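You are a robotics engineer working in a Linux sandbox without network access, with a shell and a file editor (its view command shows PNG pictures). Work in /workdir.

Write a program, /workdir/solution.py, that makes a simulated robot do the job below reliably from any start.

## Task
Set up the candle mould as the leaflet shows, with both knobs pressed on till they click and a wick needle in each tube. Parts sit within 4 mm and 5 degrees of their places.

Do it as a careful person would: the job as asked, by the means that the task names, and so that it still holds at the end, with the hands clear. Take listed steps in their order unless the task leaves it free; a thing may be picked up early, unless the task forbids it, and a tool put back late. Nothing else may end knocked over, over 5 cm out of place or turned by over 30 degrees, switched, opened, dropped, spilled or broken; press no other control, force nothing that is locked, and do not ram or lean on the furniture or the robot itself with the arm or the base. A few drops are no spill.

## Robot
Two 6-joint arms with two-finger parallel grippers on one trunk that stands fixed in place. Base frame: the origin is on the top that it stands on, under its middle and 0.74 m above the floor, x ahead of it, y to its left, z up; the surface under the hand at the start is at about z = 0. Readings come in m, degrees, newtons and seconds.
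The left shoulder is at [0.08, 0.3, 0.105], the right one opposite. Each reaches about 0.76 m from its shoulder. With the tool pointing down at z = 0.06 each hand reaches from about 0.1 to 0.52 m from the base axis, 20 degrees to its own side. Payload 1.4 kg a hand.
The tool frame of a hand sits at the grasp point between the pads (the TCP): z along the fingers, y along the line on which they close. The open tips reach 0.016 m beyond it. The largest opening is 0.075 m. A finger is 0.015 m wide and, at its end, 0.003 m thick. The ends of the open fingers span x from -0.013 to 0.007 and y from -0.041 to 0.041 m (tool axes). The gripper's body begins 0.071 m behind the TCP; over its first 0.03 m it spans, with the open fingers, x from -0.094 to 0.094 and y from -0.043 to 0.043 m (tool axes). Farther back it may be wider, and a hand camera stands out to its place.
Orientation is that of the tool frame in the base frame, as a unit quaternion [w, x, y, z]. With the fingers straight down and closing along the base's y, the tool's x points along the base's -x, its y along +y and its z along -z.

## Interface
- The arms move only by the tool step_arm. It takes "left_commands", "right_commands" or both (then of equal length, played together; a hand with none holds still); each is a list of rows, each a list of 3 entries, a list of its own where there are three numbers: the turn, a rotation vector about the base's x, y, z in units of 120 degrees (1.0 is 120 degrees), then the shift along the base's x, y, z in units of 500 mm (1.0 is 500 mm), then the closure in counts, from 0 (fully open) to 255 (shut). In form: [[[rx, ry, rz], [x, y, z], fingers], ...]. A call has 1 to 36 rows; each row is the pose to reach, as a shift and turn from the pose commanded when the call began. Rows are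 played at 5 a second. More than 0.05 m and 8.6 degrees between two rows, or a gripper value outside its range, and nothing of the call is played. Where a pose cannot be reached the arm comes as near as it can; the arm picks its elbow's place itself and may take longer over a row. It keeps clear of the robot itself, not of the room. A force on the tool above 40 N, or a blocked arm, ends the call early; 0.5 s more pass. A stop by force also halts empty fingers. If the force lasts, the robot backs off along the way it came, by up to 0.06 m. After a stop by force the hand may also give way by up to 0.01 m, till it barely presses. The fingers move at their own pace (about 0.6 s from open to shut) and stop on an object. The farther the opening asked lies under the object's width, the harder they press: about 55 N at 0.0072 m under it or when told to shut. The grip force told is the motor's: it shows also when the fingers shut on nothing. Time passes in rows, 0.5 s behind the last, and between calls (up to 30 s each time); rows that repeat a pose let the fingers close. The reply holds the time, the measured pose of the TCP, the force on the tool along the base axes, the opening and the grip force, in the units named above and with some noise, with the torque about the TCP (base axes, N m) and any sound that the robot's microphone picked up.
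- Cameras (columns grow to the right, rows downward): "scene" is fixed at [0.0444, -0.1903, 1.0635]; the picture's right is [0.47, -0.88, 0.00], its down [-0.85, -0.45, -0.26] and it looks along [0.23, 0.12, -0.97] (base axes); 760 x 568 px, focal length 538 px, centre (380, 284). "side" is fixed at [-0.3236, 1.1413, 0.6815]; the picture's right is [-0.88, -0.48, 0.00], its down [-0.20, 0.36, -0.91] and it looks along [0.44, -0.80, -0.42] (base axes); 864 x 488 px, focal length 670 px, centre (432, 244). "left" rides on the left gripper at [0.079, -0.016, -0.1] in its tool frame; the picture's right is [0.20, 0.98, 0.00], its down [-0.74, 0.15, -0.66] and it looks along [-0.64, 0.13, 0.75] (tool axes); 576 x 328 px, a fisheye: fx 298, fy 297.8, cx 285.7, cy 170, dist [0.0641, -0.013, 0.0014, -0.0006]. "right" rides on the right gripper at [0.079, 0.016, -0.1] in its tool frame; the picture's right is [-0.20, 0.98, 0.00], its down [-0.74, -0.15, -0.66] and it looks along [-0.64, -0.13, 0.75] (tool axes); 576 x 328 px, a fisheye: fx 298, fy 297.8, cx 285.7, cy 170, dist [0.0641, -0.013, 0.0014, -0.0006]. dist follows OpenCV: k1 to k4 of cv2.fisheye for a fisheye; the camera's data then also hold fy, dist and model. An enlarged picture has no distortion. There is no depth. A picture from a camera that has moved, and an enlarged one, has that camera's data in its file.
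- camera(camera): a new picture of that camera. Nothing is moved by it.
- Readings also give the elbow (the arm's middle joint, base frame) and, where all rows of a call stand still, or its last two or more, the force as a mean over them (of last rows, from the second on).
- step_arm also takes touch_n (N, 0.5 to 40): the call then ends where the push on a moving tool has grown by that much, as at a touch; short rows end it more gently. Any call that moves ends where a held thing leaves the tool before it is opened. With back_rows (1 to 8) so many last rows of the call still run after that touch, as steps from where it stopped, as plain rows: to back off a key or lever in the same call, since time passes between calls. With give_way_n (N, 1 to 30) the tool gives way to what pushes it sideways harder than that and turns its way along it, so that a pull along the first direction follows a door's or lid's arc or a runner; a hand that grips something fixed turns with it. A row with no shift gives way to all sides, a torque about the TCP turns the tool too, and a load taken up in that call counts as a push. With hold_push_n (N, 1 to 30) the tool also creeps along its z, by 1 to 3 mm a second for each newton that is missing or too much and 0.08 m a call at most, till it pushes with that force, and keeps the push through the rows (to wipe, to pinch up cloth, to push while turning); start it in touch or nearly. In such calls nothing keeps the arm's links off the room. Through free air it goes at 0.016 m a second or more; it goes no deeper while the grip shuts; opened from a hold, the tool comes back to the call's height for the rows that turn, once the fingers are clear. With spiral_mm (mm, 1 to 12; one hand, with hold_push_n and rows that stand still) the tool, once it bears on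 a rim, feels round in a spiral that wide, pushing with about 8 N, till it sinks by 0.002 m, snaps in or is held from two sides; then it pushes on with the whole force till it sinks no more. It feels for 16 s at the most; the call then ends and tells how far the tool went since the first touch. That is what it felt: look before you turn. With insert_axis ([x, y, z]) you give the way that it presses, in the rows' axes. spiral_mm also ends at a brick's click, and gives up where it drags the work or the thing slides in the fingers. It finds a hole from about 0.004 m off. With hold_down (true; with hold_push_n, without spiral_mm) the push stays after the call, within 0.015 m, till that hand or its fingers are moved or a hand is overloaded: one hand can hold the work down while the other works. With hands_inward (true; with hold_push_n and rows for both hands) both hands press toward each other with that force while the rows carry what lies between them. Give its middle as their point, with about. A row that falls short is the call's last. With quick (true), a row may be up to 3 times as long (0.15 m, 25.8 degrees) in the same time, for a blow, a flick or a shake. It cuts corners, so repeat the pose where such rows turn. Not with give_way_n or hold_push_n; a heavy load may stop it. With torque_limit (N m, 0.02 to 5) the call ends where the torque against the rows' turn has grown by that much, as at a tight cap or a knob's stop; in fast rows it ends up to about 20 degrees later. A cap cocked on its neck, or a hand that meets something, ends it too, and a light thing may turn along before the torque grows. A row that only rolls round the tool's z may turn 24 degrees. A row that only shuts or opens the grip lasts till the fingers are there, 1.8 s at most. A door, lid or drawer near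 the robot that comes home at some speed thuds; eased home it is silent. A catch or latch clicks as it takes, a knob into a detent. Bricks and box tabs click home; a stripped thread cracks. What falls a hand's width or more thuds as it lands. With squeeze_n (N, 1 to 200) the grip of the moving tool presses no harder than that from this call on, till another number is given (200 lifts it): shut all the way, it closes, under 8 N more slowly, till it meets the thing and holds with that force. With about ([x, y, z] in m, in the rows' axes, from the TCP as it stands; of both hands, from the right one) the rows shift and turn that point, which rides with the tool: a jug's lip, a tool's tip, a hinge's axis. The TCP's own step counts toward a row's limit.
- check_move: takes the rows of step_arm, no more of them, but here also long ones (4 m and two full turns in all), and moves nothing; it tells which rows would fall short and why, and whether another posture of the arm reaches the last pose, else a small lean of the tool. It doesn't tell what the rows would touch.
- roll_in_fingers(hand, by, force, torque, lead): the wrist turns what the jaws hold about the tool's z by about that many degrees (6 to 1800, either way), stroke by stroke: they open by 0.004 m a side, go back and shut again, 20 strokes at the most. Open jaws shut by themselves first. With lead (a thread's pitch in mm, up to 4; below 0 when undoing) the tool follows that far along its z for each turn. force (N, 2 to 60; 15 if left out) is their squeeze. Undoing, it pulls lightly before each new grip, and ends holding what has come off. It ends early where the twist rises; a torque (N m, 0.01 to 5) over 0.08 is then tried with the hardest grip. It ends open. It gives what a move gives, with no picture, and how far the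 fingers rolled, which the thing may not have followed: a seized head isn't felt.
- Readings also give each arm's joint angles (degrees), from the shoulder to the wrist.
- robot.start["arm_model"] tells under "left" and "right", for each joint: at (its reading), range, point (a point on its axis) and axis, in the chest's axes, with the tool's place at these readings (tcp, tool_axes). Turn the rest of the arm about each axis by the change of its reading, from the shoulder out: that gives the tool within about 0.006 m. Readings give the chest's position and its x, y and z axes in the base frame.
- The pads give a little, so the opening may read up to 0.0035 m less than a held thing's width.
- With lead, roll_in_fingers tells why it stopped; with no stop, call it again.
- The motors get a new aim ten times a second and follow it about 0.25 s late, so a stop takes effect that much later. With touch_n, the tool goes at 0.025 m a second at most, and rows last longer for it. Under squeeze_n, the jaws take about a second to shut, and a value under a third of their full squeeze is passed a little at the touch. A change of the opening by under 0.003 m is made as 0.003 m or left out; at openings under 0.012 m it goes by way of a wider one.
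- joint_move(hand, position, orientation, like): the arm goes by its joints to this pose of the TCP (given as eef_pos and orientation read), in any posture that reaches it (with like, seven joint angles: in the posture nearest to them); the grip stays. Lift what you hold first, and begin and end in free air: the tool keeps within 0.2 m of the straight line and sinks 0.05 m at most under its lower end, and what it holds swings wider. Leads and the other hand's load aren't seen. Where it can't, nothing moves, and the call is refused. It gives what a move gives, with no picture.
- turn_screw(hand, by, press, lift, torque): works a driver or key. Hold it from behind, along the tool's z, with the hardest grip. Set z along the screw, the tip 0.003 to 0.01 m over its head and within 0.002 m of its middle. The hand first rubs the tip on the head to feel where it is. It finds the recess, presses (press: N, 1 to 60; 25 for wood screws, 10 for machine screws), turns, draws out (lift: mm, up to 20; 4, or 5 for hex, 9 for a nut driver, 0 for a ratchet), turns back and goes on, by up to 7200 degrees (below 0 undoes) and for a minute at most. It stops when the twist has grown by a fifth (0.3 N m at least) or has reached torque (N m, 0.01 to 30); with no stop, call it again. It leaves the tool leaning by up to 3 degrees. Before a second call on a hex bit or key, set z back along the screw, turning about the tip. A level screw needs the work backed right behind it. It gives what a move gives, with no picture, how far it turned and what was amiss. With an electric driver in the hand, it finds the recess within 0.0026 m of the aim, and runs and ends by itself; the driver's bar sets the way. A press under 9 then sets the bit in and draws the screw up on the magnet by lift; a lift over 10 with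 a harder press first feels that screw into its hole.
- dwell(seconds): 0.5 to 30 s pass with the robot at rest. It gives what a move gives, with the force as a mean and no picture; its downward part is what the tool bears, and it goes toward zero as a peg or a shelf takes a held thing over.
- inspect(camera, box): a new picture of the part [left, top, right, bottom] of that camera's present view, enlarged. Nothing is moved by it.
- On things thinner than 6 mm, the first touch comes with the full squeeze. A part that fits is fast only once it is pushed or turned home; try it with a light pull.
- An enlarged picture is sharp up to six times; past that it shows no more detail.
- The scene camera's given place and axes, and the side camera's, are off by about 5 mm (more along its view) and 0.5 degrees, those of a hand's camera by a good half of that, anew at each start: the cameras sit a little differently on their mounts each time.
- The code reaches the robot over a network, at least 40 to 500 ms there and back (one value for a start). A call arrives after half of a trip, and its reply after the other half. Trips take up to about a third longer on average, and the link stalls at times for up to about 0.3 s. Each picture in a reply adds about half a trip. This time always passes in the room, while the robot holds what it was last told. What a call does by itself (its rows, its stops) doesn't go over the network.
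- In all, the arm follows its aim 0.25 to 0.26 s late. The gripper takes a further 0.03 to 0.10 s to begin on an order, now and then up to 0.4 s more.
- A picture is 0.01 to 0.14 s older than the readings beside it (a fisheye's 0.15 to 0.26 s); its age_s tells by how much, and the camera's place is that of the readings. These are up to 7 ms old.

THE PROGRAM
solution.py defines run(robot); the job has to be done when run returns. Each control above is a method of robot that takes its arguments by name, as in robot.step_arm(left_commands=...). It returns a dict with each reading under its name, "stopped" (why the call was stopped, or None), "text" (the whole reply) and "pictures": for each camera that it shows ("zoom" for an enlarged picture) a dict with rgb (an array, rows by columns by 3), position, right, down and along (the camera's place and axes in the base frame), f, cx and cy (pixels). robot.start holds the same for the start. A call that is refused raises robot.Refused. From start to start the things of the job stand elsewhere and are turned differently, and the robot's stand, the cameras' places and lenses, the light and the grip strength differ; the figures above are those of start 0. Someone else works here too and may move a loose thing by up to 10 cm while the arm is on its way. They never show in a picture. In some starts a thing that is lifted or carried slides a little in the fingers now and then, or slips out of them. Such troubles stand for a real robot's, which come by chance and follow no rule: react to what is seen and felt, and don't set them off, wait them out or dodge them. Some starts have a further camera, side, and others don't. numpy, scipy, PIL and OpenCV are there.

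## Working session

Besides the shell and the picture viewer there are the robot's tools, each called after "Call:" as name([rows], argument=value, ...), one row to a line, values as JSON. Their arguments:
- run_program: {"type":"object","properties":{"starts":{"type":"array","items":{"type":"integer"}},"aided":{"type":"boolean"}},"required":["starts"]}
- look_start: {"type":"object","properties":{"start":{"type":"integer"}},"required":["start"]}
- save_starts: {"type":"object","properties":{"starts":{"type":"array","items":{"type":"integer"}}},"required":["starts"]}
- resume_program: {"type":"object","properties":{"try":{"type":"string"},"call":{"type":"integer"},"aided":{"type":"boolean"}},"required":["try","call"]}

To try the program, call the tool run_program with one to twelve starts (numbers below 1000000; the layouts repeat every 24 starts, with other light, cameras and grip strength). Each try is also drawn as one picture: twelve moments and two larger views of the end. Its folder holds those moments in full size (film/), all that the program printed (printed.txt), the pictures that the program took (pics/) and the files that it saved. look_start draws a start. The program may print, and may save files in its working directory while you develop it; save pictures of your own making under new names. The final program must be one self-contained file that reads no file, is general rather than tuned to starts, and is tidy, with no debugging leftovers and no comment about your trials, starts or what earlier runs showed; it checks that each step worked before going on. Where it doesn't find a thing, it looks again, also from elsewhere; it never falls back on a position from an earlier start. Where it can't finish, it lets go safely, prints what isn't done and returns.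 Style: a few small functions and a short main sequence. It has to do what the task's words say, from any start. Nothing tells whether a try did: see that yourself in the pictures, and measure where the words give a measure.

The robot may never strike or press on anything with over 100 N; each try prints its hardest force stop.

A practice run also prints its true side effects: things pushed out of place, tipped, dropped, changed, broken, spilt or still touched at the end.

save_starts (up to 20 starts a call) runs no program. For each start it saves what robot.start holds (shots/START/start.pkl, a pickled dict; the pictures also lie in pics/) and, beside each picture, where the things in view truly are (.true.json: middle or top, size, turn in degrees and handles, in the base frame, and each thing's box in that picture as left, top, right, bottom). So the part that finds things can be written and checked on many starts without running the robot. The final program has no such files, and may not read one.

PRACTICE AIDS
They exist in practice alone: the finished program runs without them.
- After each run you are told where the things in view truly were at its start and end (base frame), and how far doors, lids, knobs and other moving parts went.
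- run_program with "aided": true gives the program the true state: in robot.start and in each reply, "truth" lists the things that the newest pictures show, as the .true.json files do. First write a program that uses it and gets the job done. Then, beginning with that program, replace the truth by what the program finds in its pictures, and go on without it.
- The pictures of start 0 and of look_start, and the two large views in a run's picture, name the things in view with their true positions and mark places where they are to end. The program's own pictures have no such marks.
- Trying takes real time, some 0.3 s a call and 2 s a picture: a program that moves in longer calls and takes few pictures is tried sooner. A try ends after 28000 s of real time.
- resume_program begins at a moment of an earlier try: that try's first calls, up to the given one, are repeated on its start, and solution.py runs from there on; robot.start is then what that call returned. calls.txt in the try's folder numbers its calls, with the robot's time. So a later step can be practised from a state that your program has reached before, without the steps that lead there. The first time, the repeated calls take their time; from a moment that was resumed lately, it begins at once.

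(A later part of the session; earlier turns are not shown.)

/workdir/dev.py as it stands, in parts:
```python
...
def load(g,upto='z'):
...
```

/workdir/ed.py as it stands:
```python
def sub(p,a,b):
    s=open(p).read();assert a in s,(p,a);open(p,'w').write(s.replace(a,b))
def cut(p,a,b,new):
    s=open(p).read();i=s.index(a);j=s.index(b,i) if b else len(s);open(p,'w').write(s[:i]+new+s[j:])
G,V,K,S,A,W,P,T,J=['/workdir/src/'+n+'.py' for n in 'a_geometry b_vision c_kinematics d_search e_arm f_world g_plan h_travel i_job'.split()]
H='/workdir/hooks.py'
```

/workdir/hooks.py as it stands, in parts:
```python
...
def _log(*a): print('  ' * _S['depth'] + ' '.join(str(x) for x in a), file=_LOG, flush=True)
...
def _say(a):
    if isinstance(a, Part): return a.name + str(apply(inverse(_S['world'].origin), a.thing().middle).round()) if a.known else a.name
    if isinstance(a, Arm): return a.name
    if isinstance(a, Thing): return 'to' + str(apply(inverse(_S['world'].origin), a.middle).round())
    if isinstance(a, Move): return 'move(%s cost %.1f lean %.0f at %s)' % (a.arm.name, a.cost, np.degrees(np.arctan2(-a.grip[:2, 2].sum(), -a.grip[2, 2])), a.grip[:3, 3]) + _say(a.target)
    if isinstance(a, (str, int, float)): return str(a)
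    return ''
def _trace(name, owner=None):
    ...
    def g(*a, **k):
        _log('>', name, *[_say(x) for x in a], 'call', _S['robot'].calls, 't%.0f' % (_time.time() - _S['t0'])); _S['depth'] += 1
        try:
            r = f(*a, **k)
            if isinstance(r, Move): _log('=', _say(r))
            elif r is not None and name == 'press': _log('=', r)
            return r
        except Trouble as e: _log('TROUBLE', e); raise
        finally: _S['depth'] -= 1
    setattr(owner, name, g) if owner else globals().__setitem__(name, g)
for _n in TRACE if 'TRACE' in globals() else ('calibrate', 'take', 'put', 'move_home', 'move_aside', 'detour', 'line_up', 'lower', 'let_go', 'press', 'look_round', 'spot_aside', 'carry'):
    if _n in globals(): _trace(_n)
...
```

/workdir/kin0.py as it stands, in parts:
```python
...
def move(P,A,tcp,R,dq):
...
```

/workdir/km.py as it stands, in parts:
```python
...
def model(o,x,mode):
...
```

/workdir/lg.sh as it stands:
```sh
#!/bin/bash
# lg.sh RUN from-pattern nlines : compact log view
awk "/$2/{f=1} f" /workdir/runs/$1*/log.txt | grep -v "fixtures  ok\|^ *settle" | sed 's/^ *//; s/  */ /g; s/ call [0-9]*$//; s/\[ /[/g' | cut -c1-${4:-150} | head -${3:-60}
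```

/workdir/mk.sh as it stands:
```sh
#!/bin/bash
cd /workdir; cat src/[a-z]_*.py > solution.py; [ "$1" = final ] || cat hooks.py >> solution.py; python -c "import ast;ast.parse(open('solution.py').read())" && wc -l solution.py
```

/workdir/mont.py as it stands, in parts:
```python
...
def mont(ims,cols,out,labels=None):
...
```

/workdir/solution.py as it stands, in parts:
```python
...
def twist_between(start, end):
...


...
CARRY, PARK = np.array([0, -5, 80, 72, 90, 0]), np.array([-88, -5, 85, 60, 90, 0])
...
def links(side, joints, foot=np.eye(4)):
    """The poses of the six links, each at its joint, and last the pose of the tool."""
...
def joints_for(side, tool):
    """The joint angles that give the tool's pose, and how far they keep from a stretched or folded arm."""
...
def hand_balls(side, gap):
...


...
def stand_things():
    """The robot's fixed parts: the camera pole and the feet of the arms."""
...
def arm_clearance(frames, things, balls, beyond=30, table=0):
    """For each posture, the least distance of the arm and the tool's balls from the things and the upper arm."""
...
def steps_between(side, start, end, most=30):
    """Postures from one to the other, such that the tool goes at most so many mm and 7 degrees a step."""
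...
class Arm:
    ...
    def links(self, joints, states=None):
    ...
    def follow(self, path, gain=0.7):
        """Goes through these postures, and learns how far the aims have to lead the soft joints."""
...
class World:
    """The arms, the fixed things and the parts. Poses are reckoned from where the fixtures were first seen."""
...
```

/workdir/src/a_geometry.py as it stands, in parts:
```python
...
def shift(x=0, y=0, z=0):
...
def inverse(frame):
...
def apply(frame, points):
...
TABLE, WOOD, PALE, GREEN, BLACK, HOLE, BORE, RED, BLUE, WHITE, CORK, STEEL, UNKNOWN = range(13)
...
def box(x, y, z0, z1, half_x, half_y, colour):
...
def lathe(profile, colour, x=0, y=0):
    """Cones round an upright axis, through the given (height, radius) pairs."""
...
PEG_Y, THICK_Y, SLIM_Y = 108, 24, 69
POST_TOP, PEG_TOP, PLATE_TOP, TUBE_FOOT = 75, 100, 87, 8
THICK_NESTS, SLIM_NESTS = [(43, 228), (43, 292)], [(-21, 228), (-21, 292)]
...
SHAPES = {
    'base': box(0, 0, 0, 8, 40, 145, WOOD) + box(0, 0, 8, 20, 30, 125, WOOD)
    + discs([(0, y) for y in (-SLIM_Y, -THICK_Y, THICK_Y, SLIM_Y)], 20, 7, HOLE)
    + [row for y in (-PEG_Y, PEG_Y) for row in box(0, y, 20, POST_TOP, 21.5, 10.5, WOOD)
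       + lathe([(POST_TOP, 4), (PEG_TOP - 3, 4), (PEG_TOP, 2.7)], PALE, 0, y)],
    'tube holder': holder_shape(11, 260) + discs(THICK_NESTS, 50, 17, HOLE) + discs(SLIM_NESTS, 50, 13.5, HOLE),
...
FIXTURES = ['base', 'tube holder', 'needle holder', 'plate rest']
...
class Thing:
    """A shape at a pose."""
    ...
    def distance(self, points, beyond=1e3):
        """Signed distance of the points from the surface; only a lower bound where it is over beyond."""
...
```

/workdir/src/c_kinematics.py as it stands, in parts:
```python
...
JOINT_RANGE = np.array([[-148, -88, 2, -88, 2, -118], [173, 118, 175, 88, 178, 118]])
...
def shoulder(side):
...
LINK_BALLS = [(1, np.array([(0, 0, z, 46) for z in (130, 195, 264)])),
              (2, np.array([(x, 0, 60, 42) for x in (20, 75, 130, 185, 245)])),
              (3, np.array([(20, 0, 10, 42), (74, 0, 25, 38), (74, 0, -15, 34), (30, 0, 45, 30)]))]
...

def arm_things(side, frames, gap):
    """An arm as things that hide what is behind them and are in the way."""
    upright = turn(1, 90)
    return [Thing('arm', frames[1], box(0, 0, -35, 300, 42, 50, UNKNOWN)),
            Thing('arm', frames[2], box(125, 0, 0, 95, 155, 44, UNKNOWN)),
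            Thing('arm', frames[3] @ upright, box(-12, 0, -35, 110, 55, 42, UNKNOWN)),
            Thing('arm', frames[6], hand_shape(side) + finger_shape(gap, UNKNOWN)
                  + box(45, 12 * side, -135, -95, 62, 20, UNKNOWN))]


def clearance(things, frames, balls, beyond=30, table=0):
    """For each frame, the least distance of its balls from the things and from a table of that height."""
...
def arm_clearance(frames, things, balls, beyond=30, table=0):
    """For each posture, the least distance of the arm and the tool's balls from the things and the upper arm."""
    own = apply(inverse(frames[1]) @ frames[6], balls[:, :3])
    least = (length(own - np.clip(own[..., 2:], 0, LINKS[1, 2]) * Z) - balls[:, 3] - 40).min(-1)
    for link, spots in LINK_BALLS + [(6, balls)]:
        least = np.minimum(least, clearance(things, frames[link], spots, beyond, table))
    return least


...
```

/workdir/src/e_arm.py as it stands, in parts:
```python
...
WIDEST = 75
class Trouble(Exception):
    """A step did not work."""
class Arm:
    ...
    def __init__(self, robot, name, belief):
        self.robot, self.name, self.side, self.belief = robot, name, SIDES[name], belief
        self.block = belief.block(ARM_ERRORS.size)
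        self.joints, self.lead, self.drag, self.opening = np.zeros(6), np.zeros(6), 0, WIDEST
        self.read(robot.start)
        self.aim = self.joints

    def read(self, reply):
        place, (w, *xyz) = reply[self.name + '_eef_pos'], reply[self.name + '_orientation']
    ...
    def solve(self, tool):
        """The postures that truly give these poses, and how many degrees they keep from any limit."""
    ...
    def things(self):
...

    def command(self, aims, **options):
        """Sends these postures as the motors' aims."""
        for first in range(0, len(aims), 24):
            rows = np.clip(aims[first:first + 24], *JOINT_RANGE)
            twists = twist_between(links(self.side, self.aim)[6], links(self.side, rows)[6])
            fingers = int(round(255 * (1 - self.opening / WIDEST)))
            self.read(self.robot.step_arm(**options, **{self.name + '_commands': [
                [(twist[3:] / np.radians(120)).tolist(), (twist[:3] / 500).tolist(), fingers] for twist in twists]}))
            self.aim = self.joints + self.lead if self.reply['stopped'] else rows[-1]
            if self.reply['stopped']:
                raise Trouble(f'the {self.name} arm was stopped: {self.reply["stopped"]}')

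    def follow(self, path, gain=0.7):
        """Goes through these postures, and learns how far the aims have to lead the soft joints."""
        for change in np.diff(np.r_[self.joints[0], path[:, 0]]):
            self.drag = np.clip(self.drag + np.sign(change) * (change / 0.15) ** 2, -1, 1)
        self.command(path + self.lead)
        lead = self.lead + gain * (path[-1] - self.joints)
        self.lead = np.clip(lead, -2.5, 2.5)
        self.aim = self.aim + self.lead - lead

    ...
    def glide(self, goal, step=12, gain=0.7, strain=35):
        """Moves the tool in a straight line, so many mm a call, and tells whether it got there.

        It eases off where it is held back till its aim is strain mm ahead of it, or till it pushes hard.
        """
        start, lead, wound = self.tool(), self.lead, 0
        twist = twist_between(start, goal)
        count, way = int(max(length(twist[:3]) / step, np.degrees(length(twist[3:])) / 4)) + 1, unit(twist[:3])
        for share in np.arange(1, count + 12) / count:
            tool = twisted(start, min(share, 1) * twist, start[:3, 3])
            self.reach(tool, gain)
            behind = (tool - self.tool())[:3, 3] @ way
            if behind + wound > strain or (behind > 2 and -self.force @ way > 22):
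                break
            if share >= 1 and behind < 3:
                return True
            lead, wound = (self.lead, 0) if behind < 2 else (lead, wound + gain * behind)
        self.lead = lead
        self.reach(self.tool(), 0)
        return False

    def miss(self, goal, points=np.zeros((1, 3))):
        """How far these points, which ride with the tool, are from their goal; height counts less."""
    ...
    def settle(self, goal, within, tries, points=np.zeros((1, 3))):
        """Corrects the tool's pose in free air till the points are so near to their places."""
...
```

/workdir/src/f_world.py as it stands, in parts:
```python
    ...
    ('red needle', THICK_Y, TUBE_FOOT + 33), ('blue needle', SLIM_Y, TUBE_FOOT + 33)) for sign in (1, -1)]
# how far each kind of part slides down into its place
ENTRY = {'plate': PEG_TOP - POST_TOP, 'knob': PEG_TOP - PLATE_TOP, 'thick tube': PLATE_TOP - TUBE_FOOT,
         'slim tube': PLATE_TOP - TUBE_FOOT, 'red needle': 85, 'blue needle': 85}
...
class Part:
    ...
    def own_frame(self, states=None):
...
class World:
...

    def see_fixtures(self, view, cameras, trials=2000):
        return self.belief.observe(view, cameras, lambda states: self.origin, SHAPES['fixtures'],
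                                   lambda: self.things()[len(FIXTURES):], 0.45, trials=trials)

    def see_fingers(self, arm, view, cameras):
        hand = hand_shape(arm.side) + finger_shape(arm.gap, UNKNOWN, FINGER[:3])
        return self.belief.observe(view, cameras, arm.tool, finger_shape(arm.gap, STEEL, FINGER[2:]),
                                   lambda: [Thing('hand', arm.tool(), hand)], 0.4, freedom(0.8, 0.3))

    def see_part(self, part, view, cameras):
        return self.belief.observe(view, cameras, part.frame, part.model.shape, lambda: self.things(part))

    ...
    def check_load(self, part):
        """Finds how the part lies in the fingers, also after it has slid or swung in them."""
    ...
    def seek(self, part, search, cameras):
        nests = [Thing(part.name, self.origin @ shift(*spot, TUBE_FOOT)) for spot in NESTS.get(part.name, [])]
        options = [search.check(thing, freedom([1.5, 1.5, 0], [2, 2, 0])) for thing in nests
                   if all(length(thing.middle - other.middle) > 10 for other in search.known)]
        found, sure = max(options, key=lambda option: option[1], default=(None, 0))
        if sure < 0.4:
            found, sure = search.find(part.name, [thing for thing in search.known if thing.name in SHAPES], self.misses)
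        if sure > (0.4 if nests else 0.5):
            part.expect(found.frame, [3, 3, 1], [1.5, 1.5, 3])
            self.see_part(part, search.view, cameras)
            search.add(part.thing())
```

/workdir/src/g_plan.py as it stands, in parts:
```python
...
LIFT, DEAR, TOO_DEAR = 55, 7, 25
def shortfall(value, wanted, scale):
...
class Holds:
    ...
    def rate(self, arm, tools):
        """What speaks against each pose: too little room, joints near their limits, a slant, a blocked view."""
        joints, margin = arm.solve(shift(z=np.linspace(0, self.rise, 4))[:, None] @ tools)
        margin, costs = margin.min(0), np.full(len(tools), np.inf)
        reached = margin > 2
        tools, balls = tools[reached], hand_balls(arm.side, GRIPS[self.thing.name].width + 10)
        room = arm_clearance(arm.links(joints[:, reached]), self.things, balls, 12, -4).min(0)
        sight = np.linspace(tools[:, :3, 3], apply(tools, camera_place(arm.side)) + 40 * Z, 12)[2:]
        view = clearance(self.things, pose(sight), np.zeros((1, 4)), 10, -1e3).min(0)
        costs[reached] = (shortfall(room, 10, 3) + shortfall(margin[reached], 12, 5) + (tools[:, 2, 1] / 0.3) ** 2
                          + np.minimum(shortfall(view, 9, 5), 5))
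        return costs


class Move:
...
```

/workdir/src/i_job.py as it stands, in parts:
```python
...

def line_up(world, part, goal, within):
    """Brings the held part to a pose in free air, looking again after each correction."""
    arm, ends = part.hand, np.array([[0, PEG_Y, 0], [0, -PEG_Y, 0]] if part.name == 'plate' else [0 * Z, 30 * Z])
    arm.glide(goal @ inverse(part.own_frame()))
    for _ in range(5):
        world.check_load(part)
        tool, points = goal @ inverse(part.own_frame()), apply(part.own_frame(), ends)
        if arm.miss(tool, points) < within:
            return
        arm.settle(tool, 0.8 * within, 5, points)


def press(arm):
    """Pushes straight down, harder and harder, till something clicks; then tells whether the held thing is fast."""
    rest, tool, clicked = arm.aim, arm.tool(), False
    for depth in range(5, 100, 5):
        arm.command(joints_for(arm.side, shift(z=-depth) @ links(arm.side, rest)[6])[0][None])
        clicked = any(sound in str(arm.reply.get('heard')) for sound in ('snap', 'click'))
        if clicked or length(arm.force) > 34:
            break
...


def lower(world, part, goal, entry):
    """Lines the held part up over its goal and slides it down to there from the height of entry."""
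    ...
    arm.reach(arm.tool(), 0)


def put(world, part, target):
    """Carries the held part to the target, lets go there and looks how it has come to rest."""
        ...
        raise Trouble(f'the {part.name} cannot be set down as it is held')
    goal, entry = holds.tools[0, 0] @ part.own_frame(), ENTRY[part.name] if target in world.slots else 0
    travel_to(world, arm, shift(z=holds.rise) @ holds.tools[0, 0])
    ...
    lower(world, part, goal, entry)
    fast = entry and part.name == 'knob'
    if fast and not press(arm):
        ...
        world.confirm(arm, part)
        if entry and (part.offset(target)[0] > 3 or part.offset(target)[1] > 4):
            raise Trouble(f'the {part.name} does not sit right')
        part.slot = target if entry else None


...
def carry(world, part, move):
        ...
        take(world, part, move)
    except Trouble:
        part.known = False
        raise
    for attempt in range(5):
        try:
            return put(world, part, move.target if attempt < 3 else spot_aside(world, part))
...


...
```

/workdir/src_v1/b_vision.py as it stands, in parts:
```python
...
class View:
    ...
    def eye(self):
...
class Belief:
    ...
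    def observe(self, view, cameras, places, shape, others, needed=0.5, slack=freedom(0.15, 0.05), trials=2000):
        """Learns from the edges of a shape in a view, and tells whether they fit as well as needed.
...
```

```bash
cd /workdir && ./lg.sh 017 "v53 part" 36 140| grep -v "^>"; grep -m2 "call 53[05] step" runs/017_start1/log.txt | cut -c1-600
```

```text
v53 part slim tube ok q0.88 len297 moved [0.2 0.8 2.3] [0.3 -0.6 0. ] err [-0.2 -0.2 0.1] true [-21. 292. 127.] yaw -90.0 tilt 1
v54 part slim tube ok q0.95 len297 moved [-0.2 -0.6 0.3] [0.4 -0.1 0. ] err [-0.9 -1.8 0.2] true [3. -68. 163.] yaw -97.0 tilt 1
glide [-1.6 0.8 -12.1] off [0.7 -0.2 0.3] [0. -0.3 -0.3] F [1. -1.6 0.4] gap 22.9
v55 part slim tube ok q0.93 len294 moved [-0.6 -0.1 -0.2] [-0. 0.2 -0. ] err [-2. -1.7 0. ] true [3. -68. 151.] yaw -97.0 tilt 0
glide held [-0.8 0.6 -92. ] off [-1.5 -0.3 59.1] [1.2 -1.2 -0.5] F [0.4 -0.9 0.1] gap 22.9
glide [1.5 0.3 39.9] off [-1.9 0.4 -0.3] [0.1 0.2 -0. ] F [-0.2 0.1 -2.1] gap 22.9
TROUBLE the slim tube did not go down
TROUBLE the slim tube did not go down
v56 part slim tube ok q0.94 len298 moved [-0.3 -1. -0.1] [-0.4 0.5 0. ] err [-2. -1.8 0.8] true [0. -68. 157.] yaw -96.0 tilt 1
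v57 part slim tube ok q0.94 len295 moved [-0.1 0.1 0.1] [-0.1 0.1 -0. ] err [-1.3 -2.3 0. ] true [4. -67. 157.] yaw -96.0 tilt 1
glide [-3. -0.1 -5.9] off [1.3 -0.1 -1.5] [-0.4 0.2 0.1] F [2.5 -0.2 1.1] gap 22.9
v58 part slim tube ok q0.93 len295 moved [0. -0.4 0. ] [-0.1 0.1 0. ] err [-2.2 -3.1 0.6] true [3. -66. 149.] yaw -96.0 tilt 0
glide held [-0.9 -0.2 -90.5] off [-1.3 -1. 59.4] [1.2 -0.9 -0.7] F [0.6 0.6 -1.8] gap 22.9
glide [1.3 1. 39.6] off [-1.1 0.1 -0.3] [0.1 0.1 0.1] F [0.4 -0.5 -1. ] gap 22.9
TROUBLE the slim tube did not go down
TROUBLE the slim tube did not go down
v59 part slim tube ok q0.94 len298 moved [-0.2 -0.7 0. ] [-0.7 0.1 -0. ] err [-1.8 -1.9 0.8] true [1. -68. 157.] yaw -96.0 tilt 1
v60 part slim tube ok q0.93 len297 moved [-0.2 0.2 -0.2] [0.1 0.1 -0. ] err [-1.3 -1.4 0.7] true [1. -66. 157.] yaw -96.0 tilt 1
glide [-0.2 -2. -6.6] off [0.7 0.8 -0.5] [-0.3 0.1 -0.1] F [0.7 0.9 -1.5] gap 22.9
v61 part slim tube ok q0.96 len297 moved [0.2 -0.1 0.1] [0. -0.2 0. ] err [-1.6 -2.3 0.5] true [2. -66. 150.] yaw -96.0 tilt 1
glide held [-0.4 -0.9 -91.4] off [-0.3 1. 10.8] [1.2 -0. -0.7] F [-1.6 -1.5 -0.5] gap 22.9
cmd set_fingers lag [1.1 -3. -3.5] z 118.9 F [0.7 -0.3 -0.4] gap 38.0
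glide [-3.1 -0.6 21.4] off [-0.8 0.9 -0.2] [0.6 0.2 0.1] F [-1.6 0.8 -0.5] gap 38.0
glide [0.8 -0.9 33.2] off [0.2 1. 3.1] [0.1 -0.5 0.2] F [-0.8 -0.2 -1.1] gap 38.0
v62 part slim tube ok q0.66 len221 moved [0.2 -0.4 2.3] [-0.6 0.4 -0. ] err [-0.8 -0.4 0.4] true [1. -69. 69.] yaw -96.0 tilt 0
    !! call 530 step_arm None ["right hand out of reach, approached as far as the arm can: row 1 (row 1: the arm would meet the robot's body; short by 0.005 m and 0.0 degrees)"]
    !! call 535 step_arm None ["right hand out of reach, approached as far as the arm can: row 1 (row 1: the arm would meet the robot's body; short by 0.005 m and 0.0 degrees)"]
```

```bash
cd /workdir && ./lg.sh 017 "> look_round call" 0; grep -n "survey\|thick tube" runs/017_start1/log.txt | sed -n '1,4p;14,24p' | cut -c1-200; python mont.py 2>/dev/null; cat mont.py
```

```text
2:  > survey    call 6 t4
5:    v1 part thick tube ok q0.76 len405 moved [ 0.  -0.   0.1] [-0.  -0.1 -0. ] err [-1.1  0.3  0.6] true [-50. 175.  15.] yaw -98.0 tilt 90
6:    v1 part thick tube ok q0.63 len120 moved [2.7 3.8 0.2] [ 0.2 -0.1  0. ] err [ -4.  -45.9  43.3] true [-113.  294.   16.] yaw -18.0 tilt 90
141:> carry  thick tube[-51. 175.  16.] move(right cost 4.0 lean 80 at [  8.2   0.  101.4])to[ 0. 24. 67.] call 223 t151
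167:        v34 part thick tube ok q0.93 len236 moved [-0.   0.4 -0.1] [ 0.1 -0.1 -0. ] err [-0.4  0.2  0.1] true [  0.  23. 150.] yaw 177.0 tilt 2
173:    v35 part thick tube ok q0.89 len180 moved [-0.  -0.   2.4] [0.5 0.  0. ] err [-1.  -0.   0.5] true [ 1. 24. 69.] yaw 177.0 tilt 0
177:> carry  thick tube[-117.  248.   59.] move(left cost 4.4 lean 130 at [ 4.8  0.  73.3])to[-117. -165.   16.] call 286 t181
178:  > take  thick tube[-117.  248.   59.] move(left cost 4.4 lean 130 at [ 4.8  0.  73.3])to[-117. -165.   16.] call 288 t183
182:    v36 part thick tube FAIL q0.31 len132 moved [0. 0. 0.] [0. 0. 0.] err [ -4.  -46.   43.3] true [-113.  294.   16.] yaw -18.0 tilt 90
183:    v36 part thick tube FAIL q0.33 len132 moved [0. 0. 0.] [0. 0. 0.] err [ -4.  -46.   43.3] true [-113.  294.   16.] yaw -18.0 tilt 90
184:    v36 part thick tube ok q0.99 len340 moved [0.1 0.1 0.6] [ 0.5 -0.1 -0.1] err [ 0.2 -0.2  0.2] true [-113.  294.   16.] yaw -18.0 tilt 90
185:    TROUBLE the thick tube is not where it was
186:  TROUBLE the thick tube is not where it was
189:  > survey    call 300 t193
191:    v37 part thick tube ok q0.80 len320 moved [-0.1  0.1 -0.9] [-1.   0.3  0. ] err [-0.6 -0.4 -1.4] true [-113.  294.   16.] yaw -18.0 tilt 90
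import sys,pickle,numpy as np,cv2
from PIL import Image
def mont(ims,cols,out,labels=None):
    h=max(i.shape[0] for i in ims);w=max(i.shape[1] for i in ims)
    rows=(len(ims)+cols-1)//cols
    M=np.zeros((rows*h,cols*w,3),np.uint8)
    for k,i in enumerate(ims):
        i=np.ascontiguousarray(i)
        if labels: cv2.putText(i,str(labels[k]),(5,22),0,0.7,(255,255,0),2)
        M[k//cols*h:k//cols*h+i.shape[0],k%cols*w:k%cols*w+i.shape[1]]=i
    Image.fromarray(M).save(out)
if __name__=='__main__':
    for b in range(0,24,4):
        ims=[pickle.load(open(f'shots/{s}/start.pkl','rb'))['pictures']['scene']['rgb'].copy() for s in range(b,b+4)]
        mont(ims,2,f'pics/m{b}.png',list(range(b,b+4)))
```

```bash
cd /workdir && cat > vw.py <<'EOF'
import sys,glob,numpy as np
from PIL import Image
from mont import mont
d=glob.glob('/workdir/runs/%s*'%sys.argv[1])[0];n=sys.argv[2:]
mont([np.array(Image.open('%s/v%03d.jpg'%(d,int(k)))) for k in n],min(len(n),3 if len(n)!=4 else 2),'/workdir/pics/v.png',n)
EOF
python vw.py 017 33 58 63; grep "v5[4-8] fix" runs/017_start1/log.txt
```

```text
    v54 fixtures  ok q0.83 len930 moved [ 0.4 -0.4 -0.2] [-0.1 -0.1 -0.1] 
        v55 fixtures  ok q0.83 len872 moved [ 0.4 -0.2  0.2] [-0.  -0.1 -0. ] 
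    v56 fixtures  ok q0.83 len858 moved [ 0.3 -0.2  0.2] [-0.  -0.1 -0. ] 
    v57 fixtures  ok q0.83 len839 moved [-0.2  0.1 -0.1] [0. 0. 0.] 
        v58 fixtures  ok q0.82 len853 moved [-0.2  0.1 -0.1] [-0.  0.  0.] 
```

View /workdir/pics/v.png

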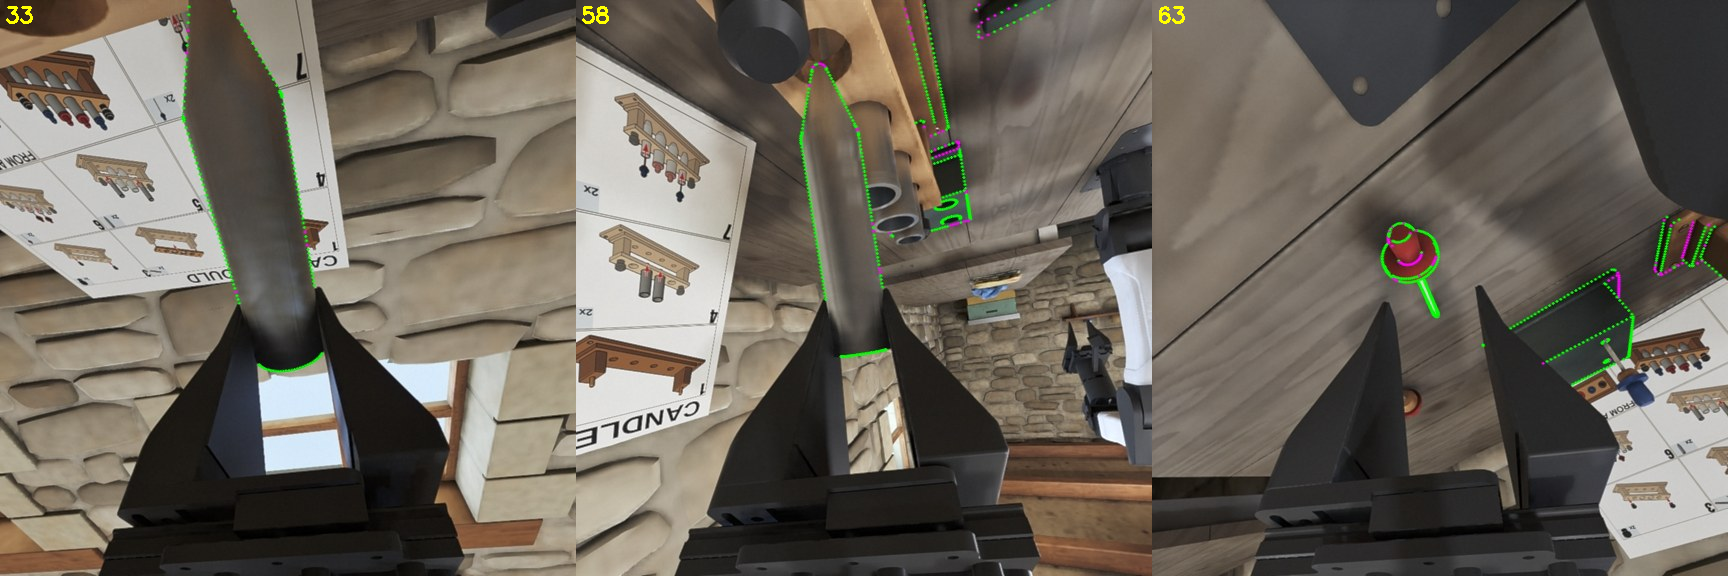

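```bash
cd /workdir && cat > exp8.py <<'EOF'

import pickle
def run(robot):
    w=World(robot);out=[];rnd=np.random.default_rng(1)
    for a in w.arms:
        a.follow(np.vstack([steps_between(a.side,a.joints,CARRY),steps_between(a.side,CARRY,PARK)]))
    a=w.arms[1];a.follow(steps_between(a.side,PARK,CARRY))
    Q=rnd.uniform([-95,-40,60,-80,25,-110],[95,80,172,85,155,110],(200000,6));F=links(1,Q);T=F[6]
    ok=(T[:,2,3]>5)&(T[:,2,3]<200)&(T[:,2,2]<0.1)&(T[:,0,3]>20)&(joints_for(1,T)[1]>2)&(abs(joints_for(1,T)[0]-Q).max(1)<1)
    Q=Q[ok][:30000];F=links(1,Q);B=hand_balls(1,40)
    c=arm_clearance(F,stand_things(),B,100,-1e3);t=arm_clearance(F,[],B,100,0)
    Q=Q[(c>-5)&(c<70)&(t>-3)][:700]
    for q in Q:
        tw=twist_between(links(1,a.aim)[6],links(1,q)[6])
        try: r=robot.check_move(right_commands=[[(tw[3:]/np.radians(120)).tolist(),(tw[:3]/500).tolist(),120]])['text']
        except robot.Refused as e: r='REFUSED '+str(e)
        out.append((q,r))
    pickle.dump(out,open('exp8.pkl','wb'))
EOF
cat src/[a-g]_*.py exp8.py > solution.py
```

```text
(no output)
```

Call:
run_program(starts=[1], aided=true)

```text
start 1: the program ran to its end; ended at 91 s after 703 calls; force stops 0; side effects: none; picture: runs/018_start1/film.png
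truly, at the start (base frame, m): rack plate middle [0.149, -0.117, 0.006], turned 120.0 degrees; slim mould tube middle [0.308, 0.192, 0.067], turned -90.0 degrees; blue wick needle middle [0.346, -0.33, 0.062], turned -90.0 degrees; slim mould tube middle [0.308, 0.128, 0.067], turned -90.0 degrees; blue wick needle middle [0.346, -0.394, 0.062], turned -90.0 degrees; thick mould tube middle [0.216, 0.194, 0.016], turned -18.0 degrees; red wick needle middle [0.183, -0.427, 0.011], turned -107.0 degrees; thick mould tube middle [0.279, 0.075, 0.015], turned -98.0 degrees; red wick needle middle [0.291, -0.531, 0.011], turned 80.0 degrees; black knob middle [0.42, -0.089, 0.015], turned -10.0 degrees; black knob middle [0.382, -0.24, 0.015], turned -151.0 degrees; candle mould leaflet middle [0.588, -0.234, 0.133], turned -80.0 degrees
truly, at the end (base frame, m): rack plate middle [0.149, -0.117, 0.006], turned 120.0 degrees; slim mould tube middle [0.308, 0.192, 0.067], turned -90.0 degrees; blue wick needle middle [0.346, -0.33, 0.062], turned -90.0 degrees; slim mould tube middle [0.308, 0.128, 0.067], turned -90.0 degrees; blue wick needle middle [0.346, -0.394, 0.062], turned -90.0 degrees; thick mould tube middle [0.216, 0.194, 0.016], turned -18.0 degrees; red wick needle middle [0.183, -0.427, 0.011], turned -107.0 degrees; thick mould tube middle [0.279, 0.075, 0.015], turned -98.0 degrees; red wick needle middle [0.291, -0.531, 0.011], turned 80.0 degrees; black knob middle [0.42, -0.089, 0.015], turned -10.0 degrees; black knob middle [0.382, -0.24, 0.015], turned -151.0 degrees; candle mould leaflet middle [0.588, -0.234, 0.133], turned -80.0 degrees
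```

```bash
cd /workdir && cat > t8.py <<'EOF'
from dev import *;load(globals(),'c')
import re,collections
D=pickle.load(open('runs/018_start1/exp8.pkl','rb'))
C=collections.Counter(re.sub(r'-?[\d.]+','N',r)[:260] for q,r in D)
for k,v in C.most_common(8): print(v,k)
Q=np.array([q for q,r in D]);bad=np.array(['meet' in r for q,r in D]);good=np.array(['short' not in r for q,r in D]);F=links(1,Q);B=hand_balls(1,40)
pole,feet=stand_things()
cp=arm_clearance(F,[pole],B,100,-1e3);cf=clearance([feet],F[6],B,100,-1e3);cs=arm_clearance(F,[],B,100,-1e3)
cp=np.min([clearance([pole],F[l],b,100,-1e3) for l,b in LINK_BALLS+[(6,B)]],0)
for nm,c,o in(('pole',cp,cf),('feet',cf,cp)):
    for lo in range(-10,80,10):
        m=(c>=lo)&(c<lo+10)&(o>70);print(nm,lo,bad[m].sum(),good[m].sum(),end=' | ')
    print()
EOF
python t8.py
```

```text
668 every row is in reach
14 right hand would fall short: row N (row N: joint N at its end (N is at the shoulder); short by N m and N degrees; another posture of the arm reaches the last pose)
10 right hand would fall short: row N (row N: the arm would meet the robot's body; short by N m and N degrees; no clear posture reaches the last pose from here; it does with the tool turned by [N, N, N] degrees about the base axes)
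2 right hand would fall short: row N (row N: the arm would meet the robot's body; short by N m and N degrees; no clear posture reaches the last pose from here)
2 right hand would fall short: row N (row N: the arm would meet the robot's body; short by N m and N degrees; another posture of the arm reaches the last pose)
2 right hand would fall short: row N (row N: joint N at its end (N is at the shoulder); short by N m and N degrees; no clear posture reaches the last pose from here)
1 right hand would fall short: row N (row N: joint N, N at its end (N is at the shoulder); short by N m and N degrees; another posture of the arm reaches the last pose)
1 right hand would fall short: row N (row N: joint N at its end (N is at the shoulder); short by N m and N degrees; no clear posture reaches the last pose from here; it does with the tool turned by [N, N, N] degrees about the base axes)
pole -10 0 3 | pole 0 0 3 | pole 10 0 1 | pole 20 0 6 | pole 30 0 4 | pole 40 0 2 | pole 50 0 1 | pole 60 0 8 | pole 70 0 13 | 
feet -10 1 2 | feet 0 3 2 | feet 10 2 5 | feet 20 1 6 | feet 30 1 11 | feet 40 0 14 | feet 50 0 11 | feet 60 0 14 | feet 70 0 20 | 
```

```bash
cd /workdir && cat >> t8.py <<'EOF'
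B=hand_balls(1,40);P=apply(F[6],B[:,:3]);sh=shoulder(1)
d=feet.distance(P)-B[:,3];k=d.argmin(1)
for i in np.argsort(cf)[:60]:
    if bad[i] or cf[i]<25: print('BAD ' if bad[i] else 'ok  ' if good[i] else '?   ',Q[i].round(),'feet %.0f self %.0f'%(cf[i],cs[i]),B[k[i]].round(),(P[i,k[i]]-sh*[1,1,0]).round(),re.findall(r'short by ([\d.]+)',D[i][1]))
for i in np.flatnonzero(bad&(cf>70)): print('far',Q[i].round(),'feet %.0f self %.0f pole %.0f'%(cf[i],cs[i],cp[i]),D[i][1][80:200])
EOF
python t8.py | tail -n +11 | cut -c1-200; cat runs/017_start1/calls.txt | sed -n 530p; python - <<'EOF'
import pickle
s=pickle.load(open('/workdir/shots/1/start.pkl','rb'));print([k for k in s],s['arm_model'].keys(),s['arm_model']['right'].keys() if isinstance(s['arm_model']['right'],dict) else '')
EOF
```

```text
ok   [-39. -22. 151.  45.  60.  13.] feet -2 self 8 [  88.   16. -113.   21.] [ 67.  30. 131.] []
BAD  [-42. -12. 144.  78.  55.  15.] feet -1 self -0 [  8. -37. -84.  15.] [ 64. -18. 142.] ['0.018']
ok   [ 62. -19. 145.  42. 143. -12.] feet -0 self 5 [  88.   16. -113.   21.] [ 70.  26. 136.] []
ok   [-75. -21. 138.  56. 108.  18.] feet 3 self 6 [  88.   16. -113.   21.] [ 53. -56. 139.] []
BAD  [ 34. -30. 138.  77.  97.  32.] feet 6 self 3 [ -3. -34. -54.  12.] [ 68.  22. 134.] ['0.01']
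ok   [-20.   7. 138.  56.  39. -15.] feet 6 self -1 [  88.   16. -113.   21.] [ 81.   1. 132.] []
BAD  [-88. -17. 142.  70.  76.  19.] feet 8 self 5 [  8. -37. -84.  15.] [  5. -75. 129.] ['0.053']
BAD  [-38. -17. 165. -17. 150. -22.] feet 10 self 56 [  88.   16. -113.   21.] [  34. -106.   36.] ['0.042']
BAD  [ 90. -39. 131.  84.  81. -39.] feet 10 self 8 [  2.  25. -20.   5.] [-13.  65. 139.] ['0.073']
BAD  [-17. -14. 144.  68.  65.  23.] feet 11 self 8 [  8. -37. -84.  15.] [ 80.  -1. 122.] ['0.01']
?    [  80.   25.  111.  -10.   32. -103.] feet 14 self 268 [  4. -22.   9.   2.] [-33. 542. 118.] ['0.562']
ok   [-28. -17. 155.  20. 147. -20.] feet 14 self 14 [  88.   16. -113.   21.] [ 27. -83.  94.] []
ok   [85. 27. 76. 49. 92. 89.] feet 14 self 243 [ 4. 22. 14.  2.] [  2. 533. 123.] []
BAD  [ 92.  16. 128. -47.  96.  20.] feet 14 self 262 [ -6. -22.  14.   2.] [  3. 532. 120.] ['0.146']
?    [-10. -12. 152.  79.  25.  62.] feet 17 self 18 [-68. -37. -84.  15.] [ 72.  46. 115.] ['0.208']
ok   [-10. -39. 152.  61.  48. -92.] feet 17 self 12 [  8.  37. -84.  15.] [86.  1. 96.] []
ok   [-84. -29. 151.  38.  46.  19.] feet 17 self 28 [  88.   16. -113.   21.] [ 83. -35. 149.] []
ok   [-17.  21. 133.  77.  65. -47.] feet 18 self 16 [  4. -22.  14.   2.] [73.  9.  7.] []
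?    [  4.  29. 140.  79.  54. 105.] feet 19 self 17 [-84. -40. -62.   9.] [70. 43. 87.] ['0.29']
ok   [-72.  -5. 135.  64.  49. -51.] feet 20 self 14 [  88.   16. -113.   21.] [ -6. -93. 109.] []
BAD  [ 47. -25. 150.  57.  48.  28.] feet 21 self 18 [  8. -37. -84.  15.] [ 15.  87. 113.] ['0.051']
ok   [-67. -34. 162.   3.  29.  16.] feet 22 self 24 [  88.   16. -113.   21.] [ 91. -31.  93.] []
ok   [  6. -36. 134.  79.  88. -65.] feet 22 self 28 [ -3.  34. -54.  12.] [ 80. -10. 155.] []
BAD  [ 69. -23. 153.  19.  54. -11.] feet 22 self 26 [  88.   16. -113.   21.] [12. 95. 63.] ['0.162']
ok   [ 61. -12. 150.  26. 129. -22.] feet 23 self 22 [  88.   16. -113.   21.] [90. 38. 96.] []
ok   [ 83. -38. 140.  55. 133. -16.] feet 23 self 11 [  88.   16. -113.   21.] [ 54.  20. 179.] []
BAD  [ 73.  16. 135.  71. 111. -42.] feet 23 self 45 [-70.  34. -54.  12.] [ 40. 125.  32.] ['0.008']
BAD  [ 72.  37. 116. -48.  38.  55.] feet 25 self 245 [ -6. -22.  14.   2.] [  6. 521.  46.] ['0.031']
BAD  [-53. -13. 146.  64.  48. -92.] feet 27 self 25 [  88.   16. -113.   21.] [  17. -126.   48.] ['0.02']
BAD  [ 91. -35. 157.  51. 132. 100.] feet 28 self 30 [  1. -26. -28.   6.] [ 54. 117.  32.] ['0.025']
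BAD  [-93. -22. 152.  15.  81. -31.] feet 36 self 63 [  88.   16. -113.   21.] [ -54. -122.   57.] ['0.161']
530 657.3 s step_arm
['stopped', 'text', 'time_s', 'left_eef_pos', 'left_orientation', 'left_force', 'left_moment', 'left_finger_gap', 'left_gripper_force', 'left_joint angles', 'left_elbow', 'right_eef_pos', 'right_orientation', 'right_force', 'right_moment', 'right_finger_gap', 'right_gripper_force', 'right_joint angles', 'right_elbow', 'chest position', 'chest axes', 'pictures', 'arm_model'] dict_keys(['left', 'right']) dict_keys(['at', 'range', 'point', 'axis', 'slides', 'tcp', 'tool_axes'])
```

```bash
cd /workdir && cat > t8b.py <<'EOF'
from dev import *;load(globals(),'c')
D=pickle.load(open('runs/018_start1/exp8.pkl','rb'))
Q=np.array([q for q,r in D]);bad=np.array(['meet' in r for q,r in D]);good=np.array(['short' not in r for q,r in D]);F=links(1,Q);B=hand_balls(1,40)
import glob
js=sorted(glob.glob('runs/017_start1/pics/*zoom.json'));j=json.load(open(js[-1]));print(js[-3:])
P=[json.load(open(f)) for f in js[-14:]]
for p in P:
    if p['position'][2]<0.5: print(np.array(p['position'])*1000-shoulder(1)*[1,1,0],p['along'])
for h,mx,my,r,top in [(6,0,0,52,135),(30,10,10,60,140),(40,15,15,62,145),(45,25,20,65,150)]:
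    t=Thing('k',np.eye(4),[row for y in(-300,300) for row in box(60,y,0,h,38+mx,102+my,0)+lathe([(6,r),(top,r)],0,62,y)])
    c=clearance([t],F[6],B,100,-1e3);print(h,np.sort(c[bad]).round(),'good<5:',(c[good]<5).sum())
EOF
python t8b.py
```

```text
['runs/017_start1/pics/656_zoom.json', 'runs/017_start1/pics/657_zoom.json', 'runs/017_start1/pics/658_zoom.json']
[-15.  -69.3 163.9] [0.7763, -0.2202, -0.5907]
[-14.6 -69.7 130.1] [0.7793, -0.2242, -0.5852]
[-13.5 -69.5 164.9] [0.7733, -0.2175, -0.5957]
[-15.4 -69.2 130.9] [0.7782, -0.2224, -0.5872]
6 [-1.  6.  8. 10. 10. 11. 14. 21. 22. 23. 25. 27. 28. 36.] good<5: 3
30 [-15. -10.  -2.   0.   0.   1.   2.   2.   3.   6.   8.  10.  12.  13.] good<5: 5
40 [-25. -13.  -9.  -9.  -9.  -6.  -5.  -4.  -2.  -1.   1.   2.   4.  11.] good<5: 9
45 [-30. -17. -16. -16. -14. -11.  -9.  -8.  -7.  -5.  -3.  -2.   1.   8.] good<5: 14
```

```bash
cd /workdir && python - <<'EOF'
from ed import *
sub(G,"POST_TOP, PEG_TOP, PLATE_TOP, TUBE_FOOT = 75, 100, 87, 8","POST_TOP, PEG_TOP, PLATE_TOP, TUBE_FOOT, NEST_FLOOR = 75, 100, 87, 10, 8")
sub(W,"shift(*spot, TUBE_FOOT)) for spot","shift(*spot, NEST_FLOOR)) for spot")
cut(W,"# how far each kind of part slides","KIT =",'''# the heights over its place at which each kind of part is lined up, just before it enters a hole
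GATES = {'plate': [30], 'knob': [18], 'thick tube': [82, 58], 'slim tube': [82, 58],
         'red needle': [90, 14], 'blue needle': [90, 14]}
''')
cut(W,"    def see_fixtures(","    def see_fingers",'''    def see_fixtures(self, view, cameras, trials=2000):
        """Learns where the camera is from the fixtures and from the parts that are already in their places."""
        placed = [part for part in self.parts if part.slot]
        shapes = [SHAPES['fixtures']]
        for part in placed:
            _, y, z = (inverse(self.origin) @ part.slot.frame)[:3, 3]
            shapes.append(part.model.shape + ([z, 0, y, 0, 0] * 2 + [0, 0]))
        return self.belief.observe(view, cameras, lambda states: self.origin, np.vstack(shapes),
                                   lambda: self.things(*placed)[len(FIXTURES):], 0.45, trials=trials)

''')
sub(K,'''def arm_things(''','''# the room round the arms' feet into which the robot does not let a hand go
KEEP_OUT = Thing('feet', np.eye(4), [row for y in (-300, 300) for row in box(60, y, 0, 40, 53, 117, UNKNOWN)
                                     + lathe([(0, 62), (145, 62)], UNKNOWN, 62, y)])


def arm_things(''')
sub(K,'''    for link, spots in LINK_BALLS + [(6, balls)]:
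        least = np.minimum(least, clearance(things, frames[link], spots, beyond, table))
    return least''','''    for link, spots in LINK_BALLS:
        least = np.minimum(least, clearance(things, frames[link], spots, beyond, table))
    return np.minimum(least, clearance(things + [KEEP_OUT], frames[6], balls, beyond, table))''')
cut(A,"    def command(","    def follow(",'''    def command(self, aims):
        """Sends these postures as the motors' aims."""
        aims = np.clip(aims, *JOINT_RANGE)
        aims = np.vstack([steps_between(self.side, *pair, 35) for pair in zip([self.aim, *aims], aims)])
        fingers = int(round(255 * (1 - self.opening / WIDEST)))
        for rows in np.array_split(aims, len(aims) // 24 + 1):
            twists = twist_between(links(self.side, self.aim)[6], links(self.side, rows)[6])
            self.read(self.robot.step_arm(**{self.name + '_commands': [
                [(twist[3:] / np.radians(120)).tolist(), (twist[:3] / 500).tolist(), fingers] for twist in twists]}))
            self.aim = self.joints if self.reply['stopped'] else rows[-1]
            if self.reply['stopped']:
                raise Trouble(f'the {self.name} arm was stopped: {self.reply["stopped"]}')

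''')
sub(A,"            if share >= 1 and behind < 3:\n                return True\n","            if share >= 1 and (behind < 3 or not gain):\n                return behind < 3\n")
sub(A,"        self.aim = self.joints\n\n    def read","        self.aim, self.failures = self.joints, []\n\n    def read")
sub(P,'''                          + np.minimum(shortfall(view, 9, 5), 5))
''','''                          + np.minimum(shortfall(view, 9, 5), 5))
        for failure in arm.failures:
            costs[reached] += 6 * np.exp(-((twist_between(failure, tools) / [25, 25, 25, 0.4, 0.4, 0.4]) ** 2).sum(-1))
''')
sub(P,"a slant, a blocked view.","a slant, a blocked view,\n        and nearness to a pose that has failed.")
cut(J,"def line_up(","def press(",'''def line_up(world, part, goal, height, within):
    """Brings the held part to a pose, with its points of that height so near, looking again after each correction."""
    arm, ends = part.hand, np.array([[0, PEG_Y, 0], [0, -PEG_Y, 0]] if part.name == 'plate' else [height * Z])
    arm.glide(goal @ inverse(part.own_frame()), 10, strain=14)
    for _ in range(5):
        world.check_load(part)
        tool, points = goal @ inverse(part.own_frame()), apply(part.own_frame(), ends)
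        if arm.miss(tool, points) < within:
            return
        arm.settle(tool, 0.8 * within, 5, points)


def slide_down(arm, floor):
    """Lets the tool down till it is stopped, and tells whether that was under the floor. Higher up, it wiggles."""
    for _ in range(3):
        arm.glide(shift(z=floor - 30 - arm.tool()[2, 3]) @ arm.tool(), 5, 0, 13)
        if arm.tool()[2, 3] < floor:
            return True
        angles = np.arange(13) * np.pi / 3
        arm.follow(arm.solve(shift(4 * np.cos(angles), 4 * np.sin(angles), -7) @ arm.tool())[0], 0)
    return False


''')
cut(J,"def lower(","def put(",'''def lower(world, part, goal, gates):
    """Lines the held part up at each of the heights over its goal, and lets it down there."""
    arm = part.hand
    for gate in gates:
        line_up(world, part, shift(z=gate) @ goal, gates[0] - gate, 1 if gate == gates[-1] else 2)
    tool = goal @ inverse(part.own_frame())
    arm.glide(shift(z=gates[-1] - 12 if gates else 4) @ tool, 2.5 if gates else 10, 0.5, 12)
    if not slide_down(arm, tool[2, 3] + (6 if part.name == 'knob' else 4)):
        arm.glide(shift(z=gates[0] + 5 if gates else LIFT) @ tool)
        raise Trouble(f'the {part.name} did not go down')


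''')
s=open(J).read()
s=s.replace("goal, entry = holds.tools[0, 0] @ part.own_frame(), ENTRY[part.name] if target in world.slots else 0","goal, home = holds.tools[0, 0] @ part.own_frame(), target in world.slots")
s=s.replace("lower(world, part, goal, entry)","lower(world, part, goal, GATES[part.name] if home else [])").replace("fast = entry and","fast = home and").replace("if entry and (part.offset","if home and (part.offset").replace("target if entry else","target if home else")
s=s.replace("""    except Trouble:
        part.known = False
        raise
""","""    except Trouble:
        part.known = False
        move.arm.failures.append(move.tool)
        raise
""")
open(J,'w').write(s)
sub(H,"'lower', 'let_go'","'lower', 'slide_down', 'let_go'")
sub(H,"elif r is not None and name == 'press': _log('=', r)","elif r is not None and name in ('press', 'slide_down'): _log('=', r, 'z %.1f' % a[0].tool()[2, 3])")
sub(H,"isinstance(a, (str, int, float)): return str(a)","isinstance(a, (str, int, float)): return '%.4g' % a if isinstance(a, float) else str(a)")
EOF
./mk.sh
```

```text
1638 solution.py
```

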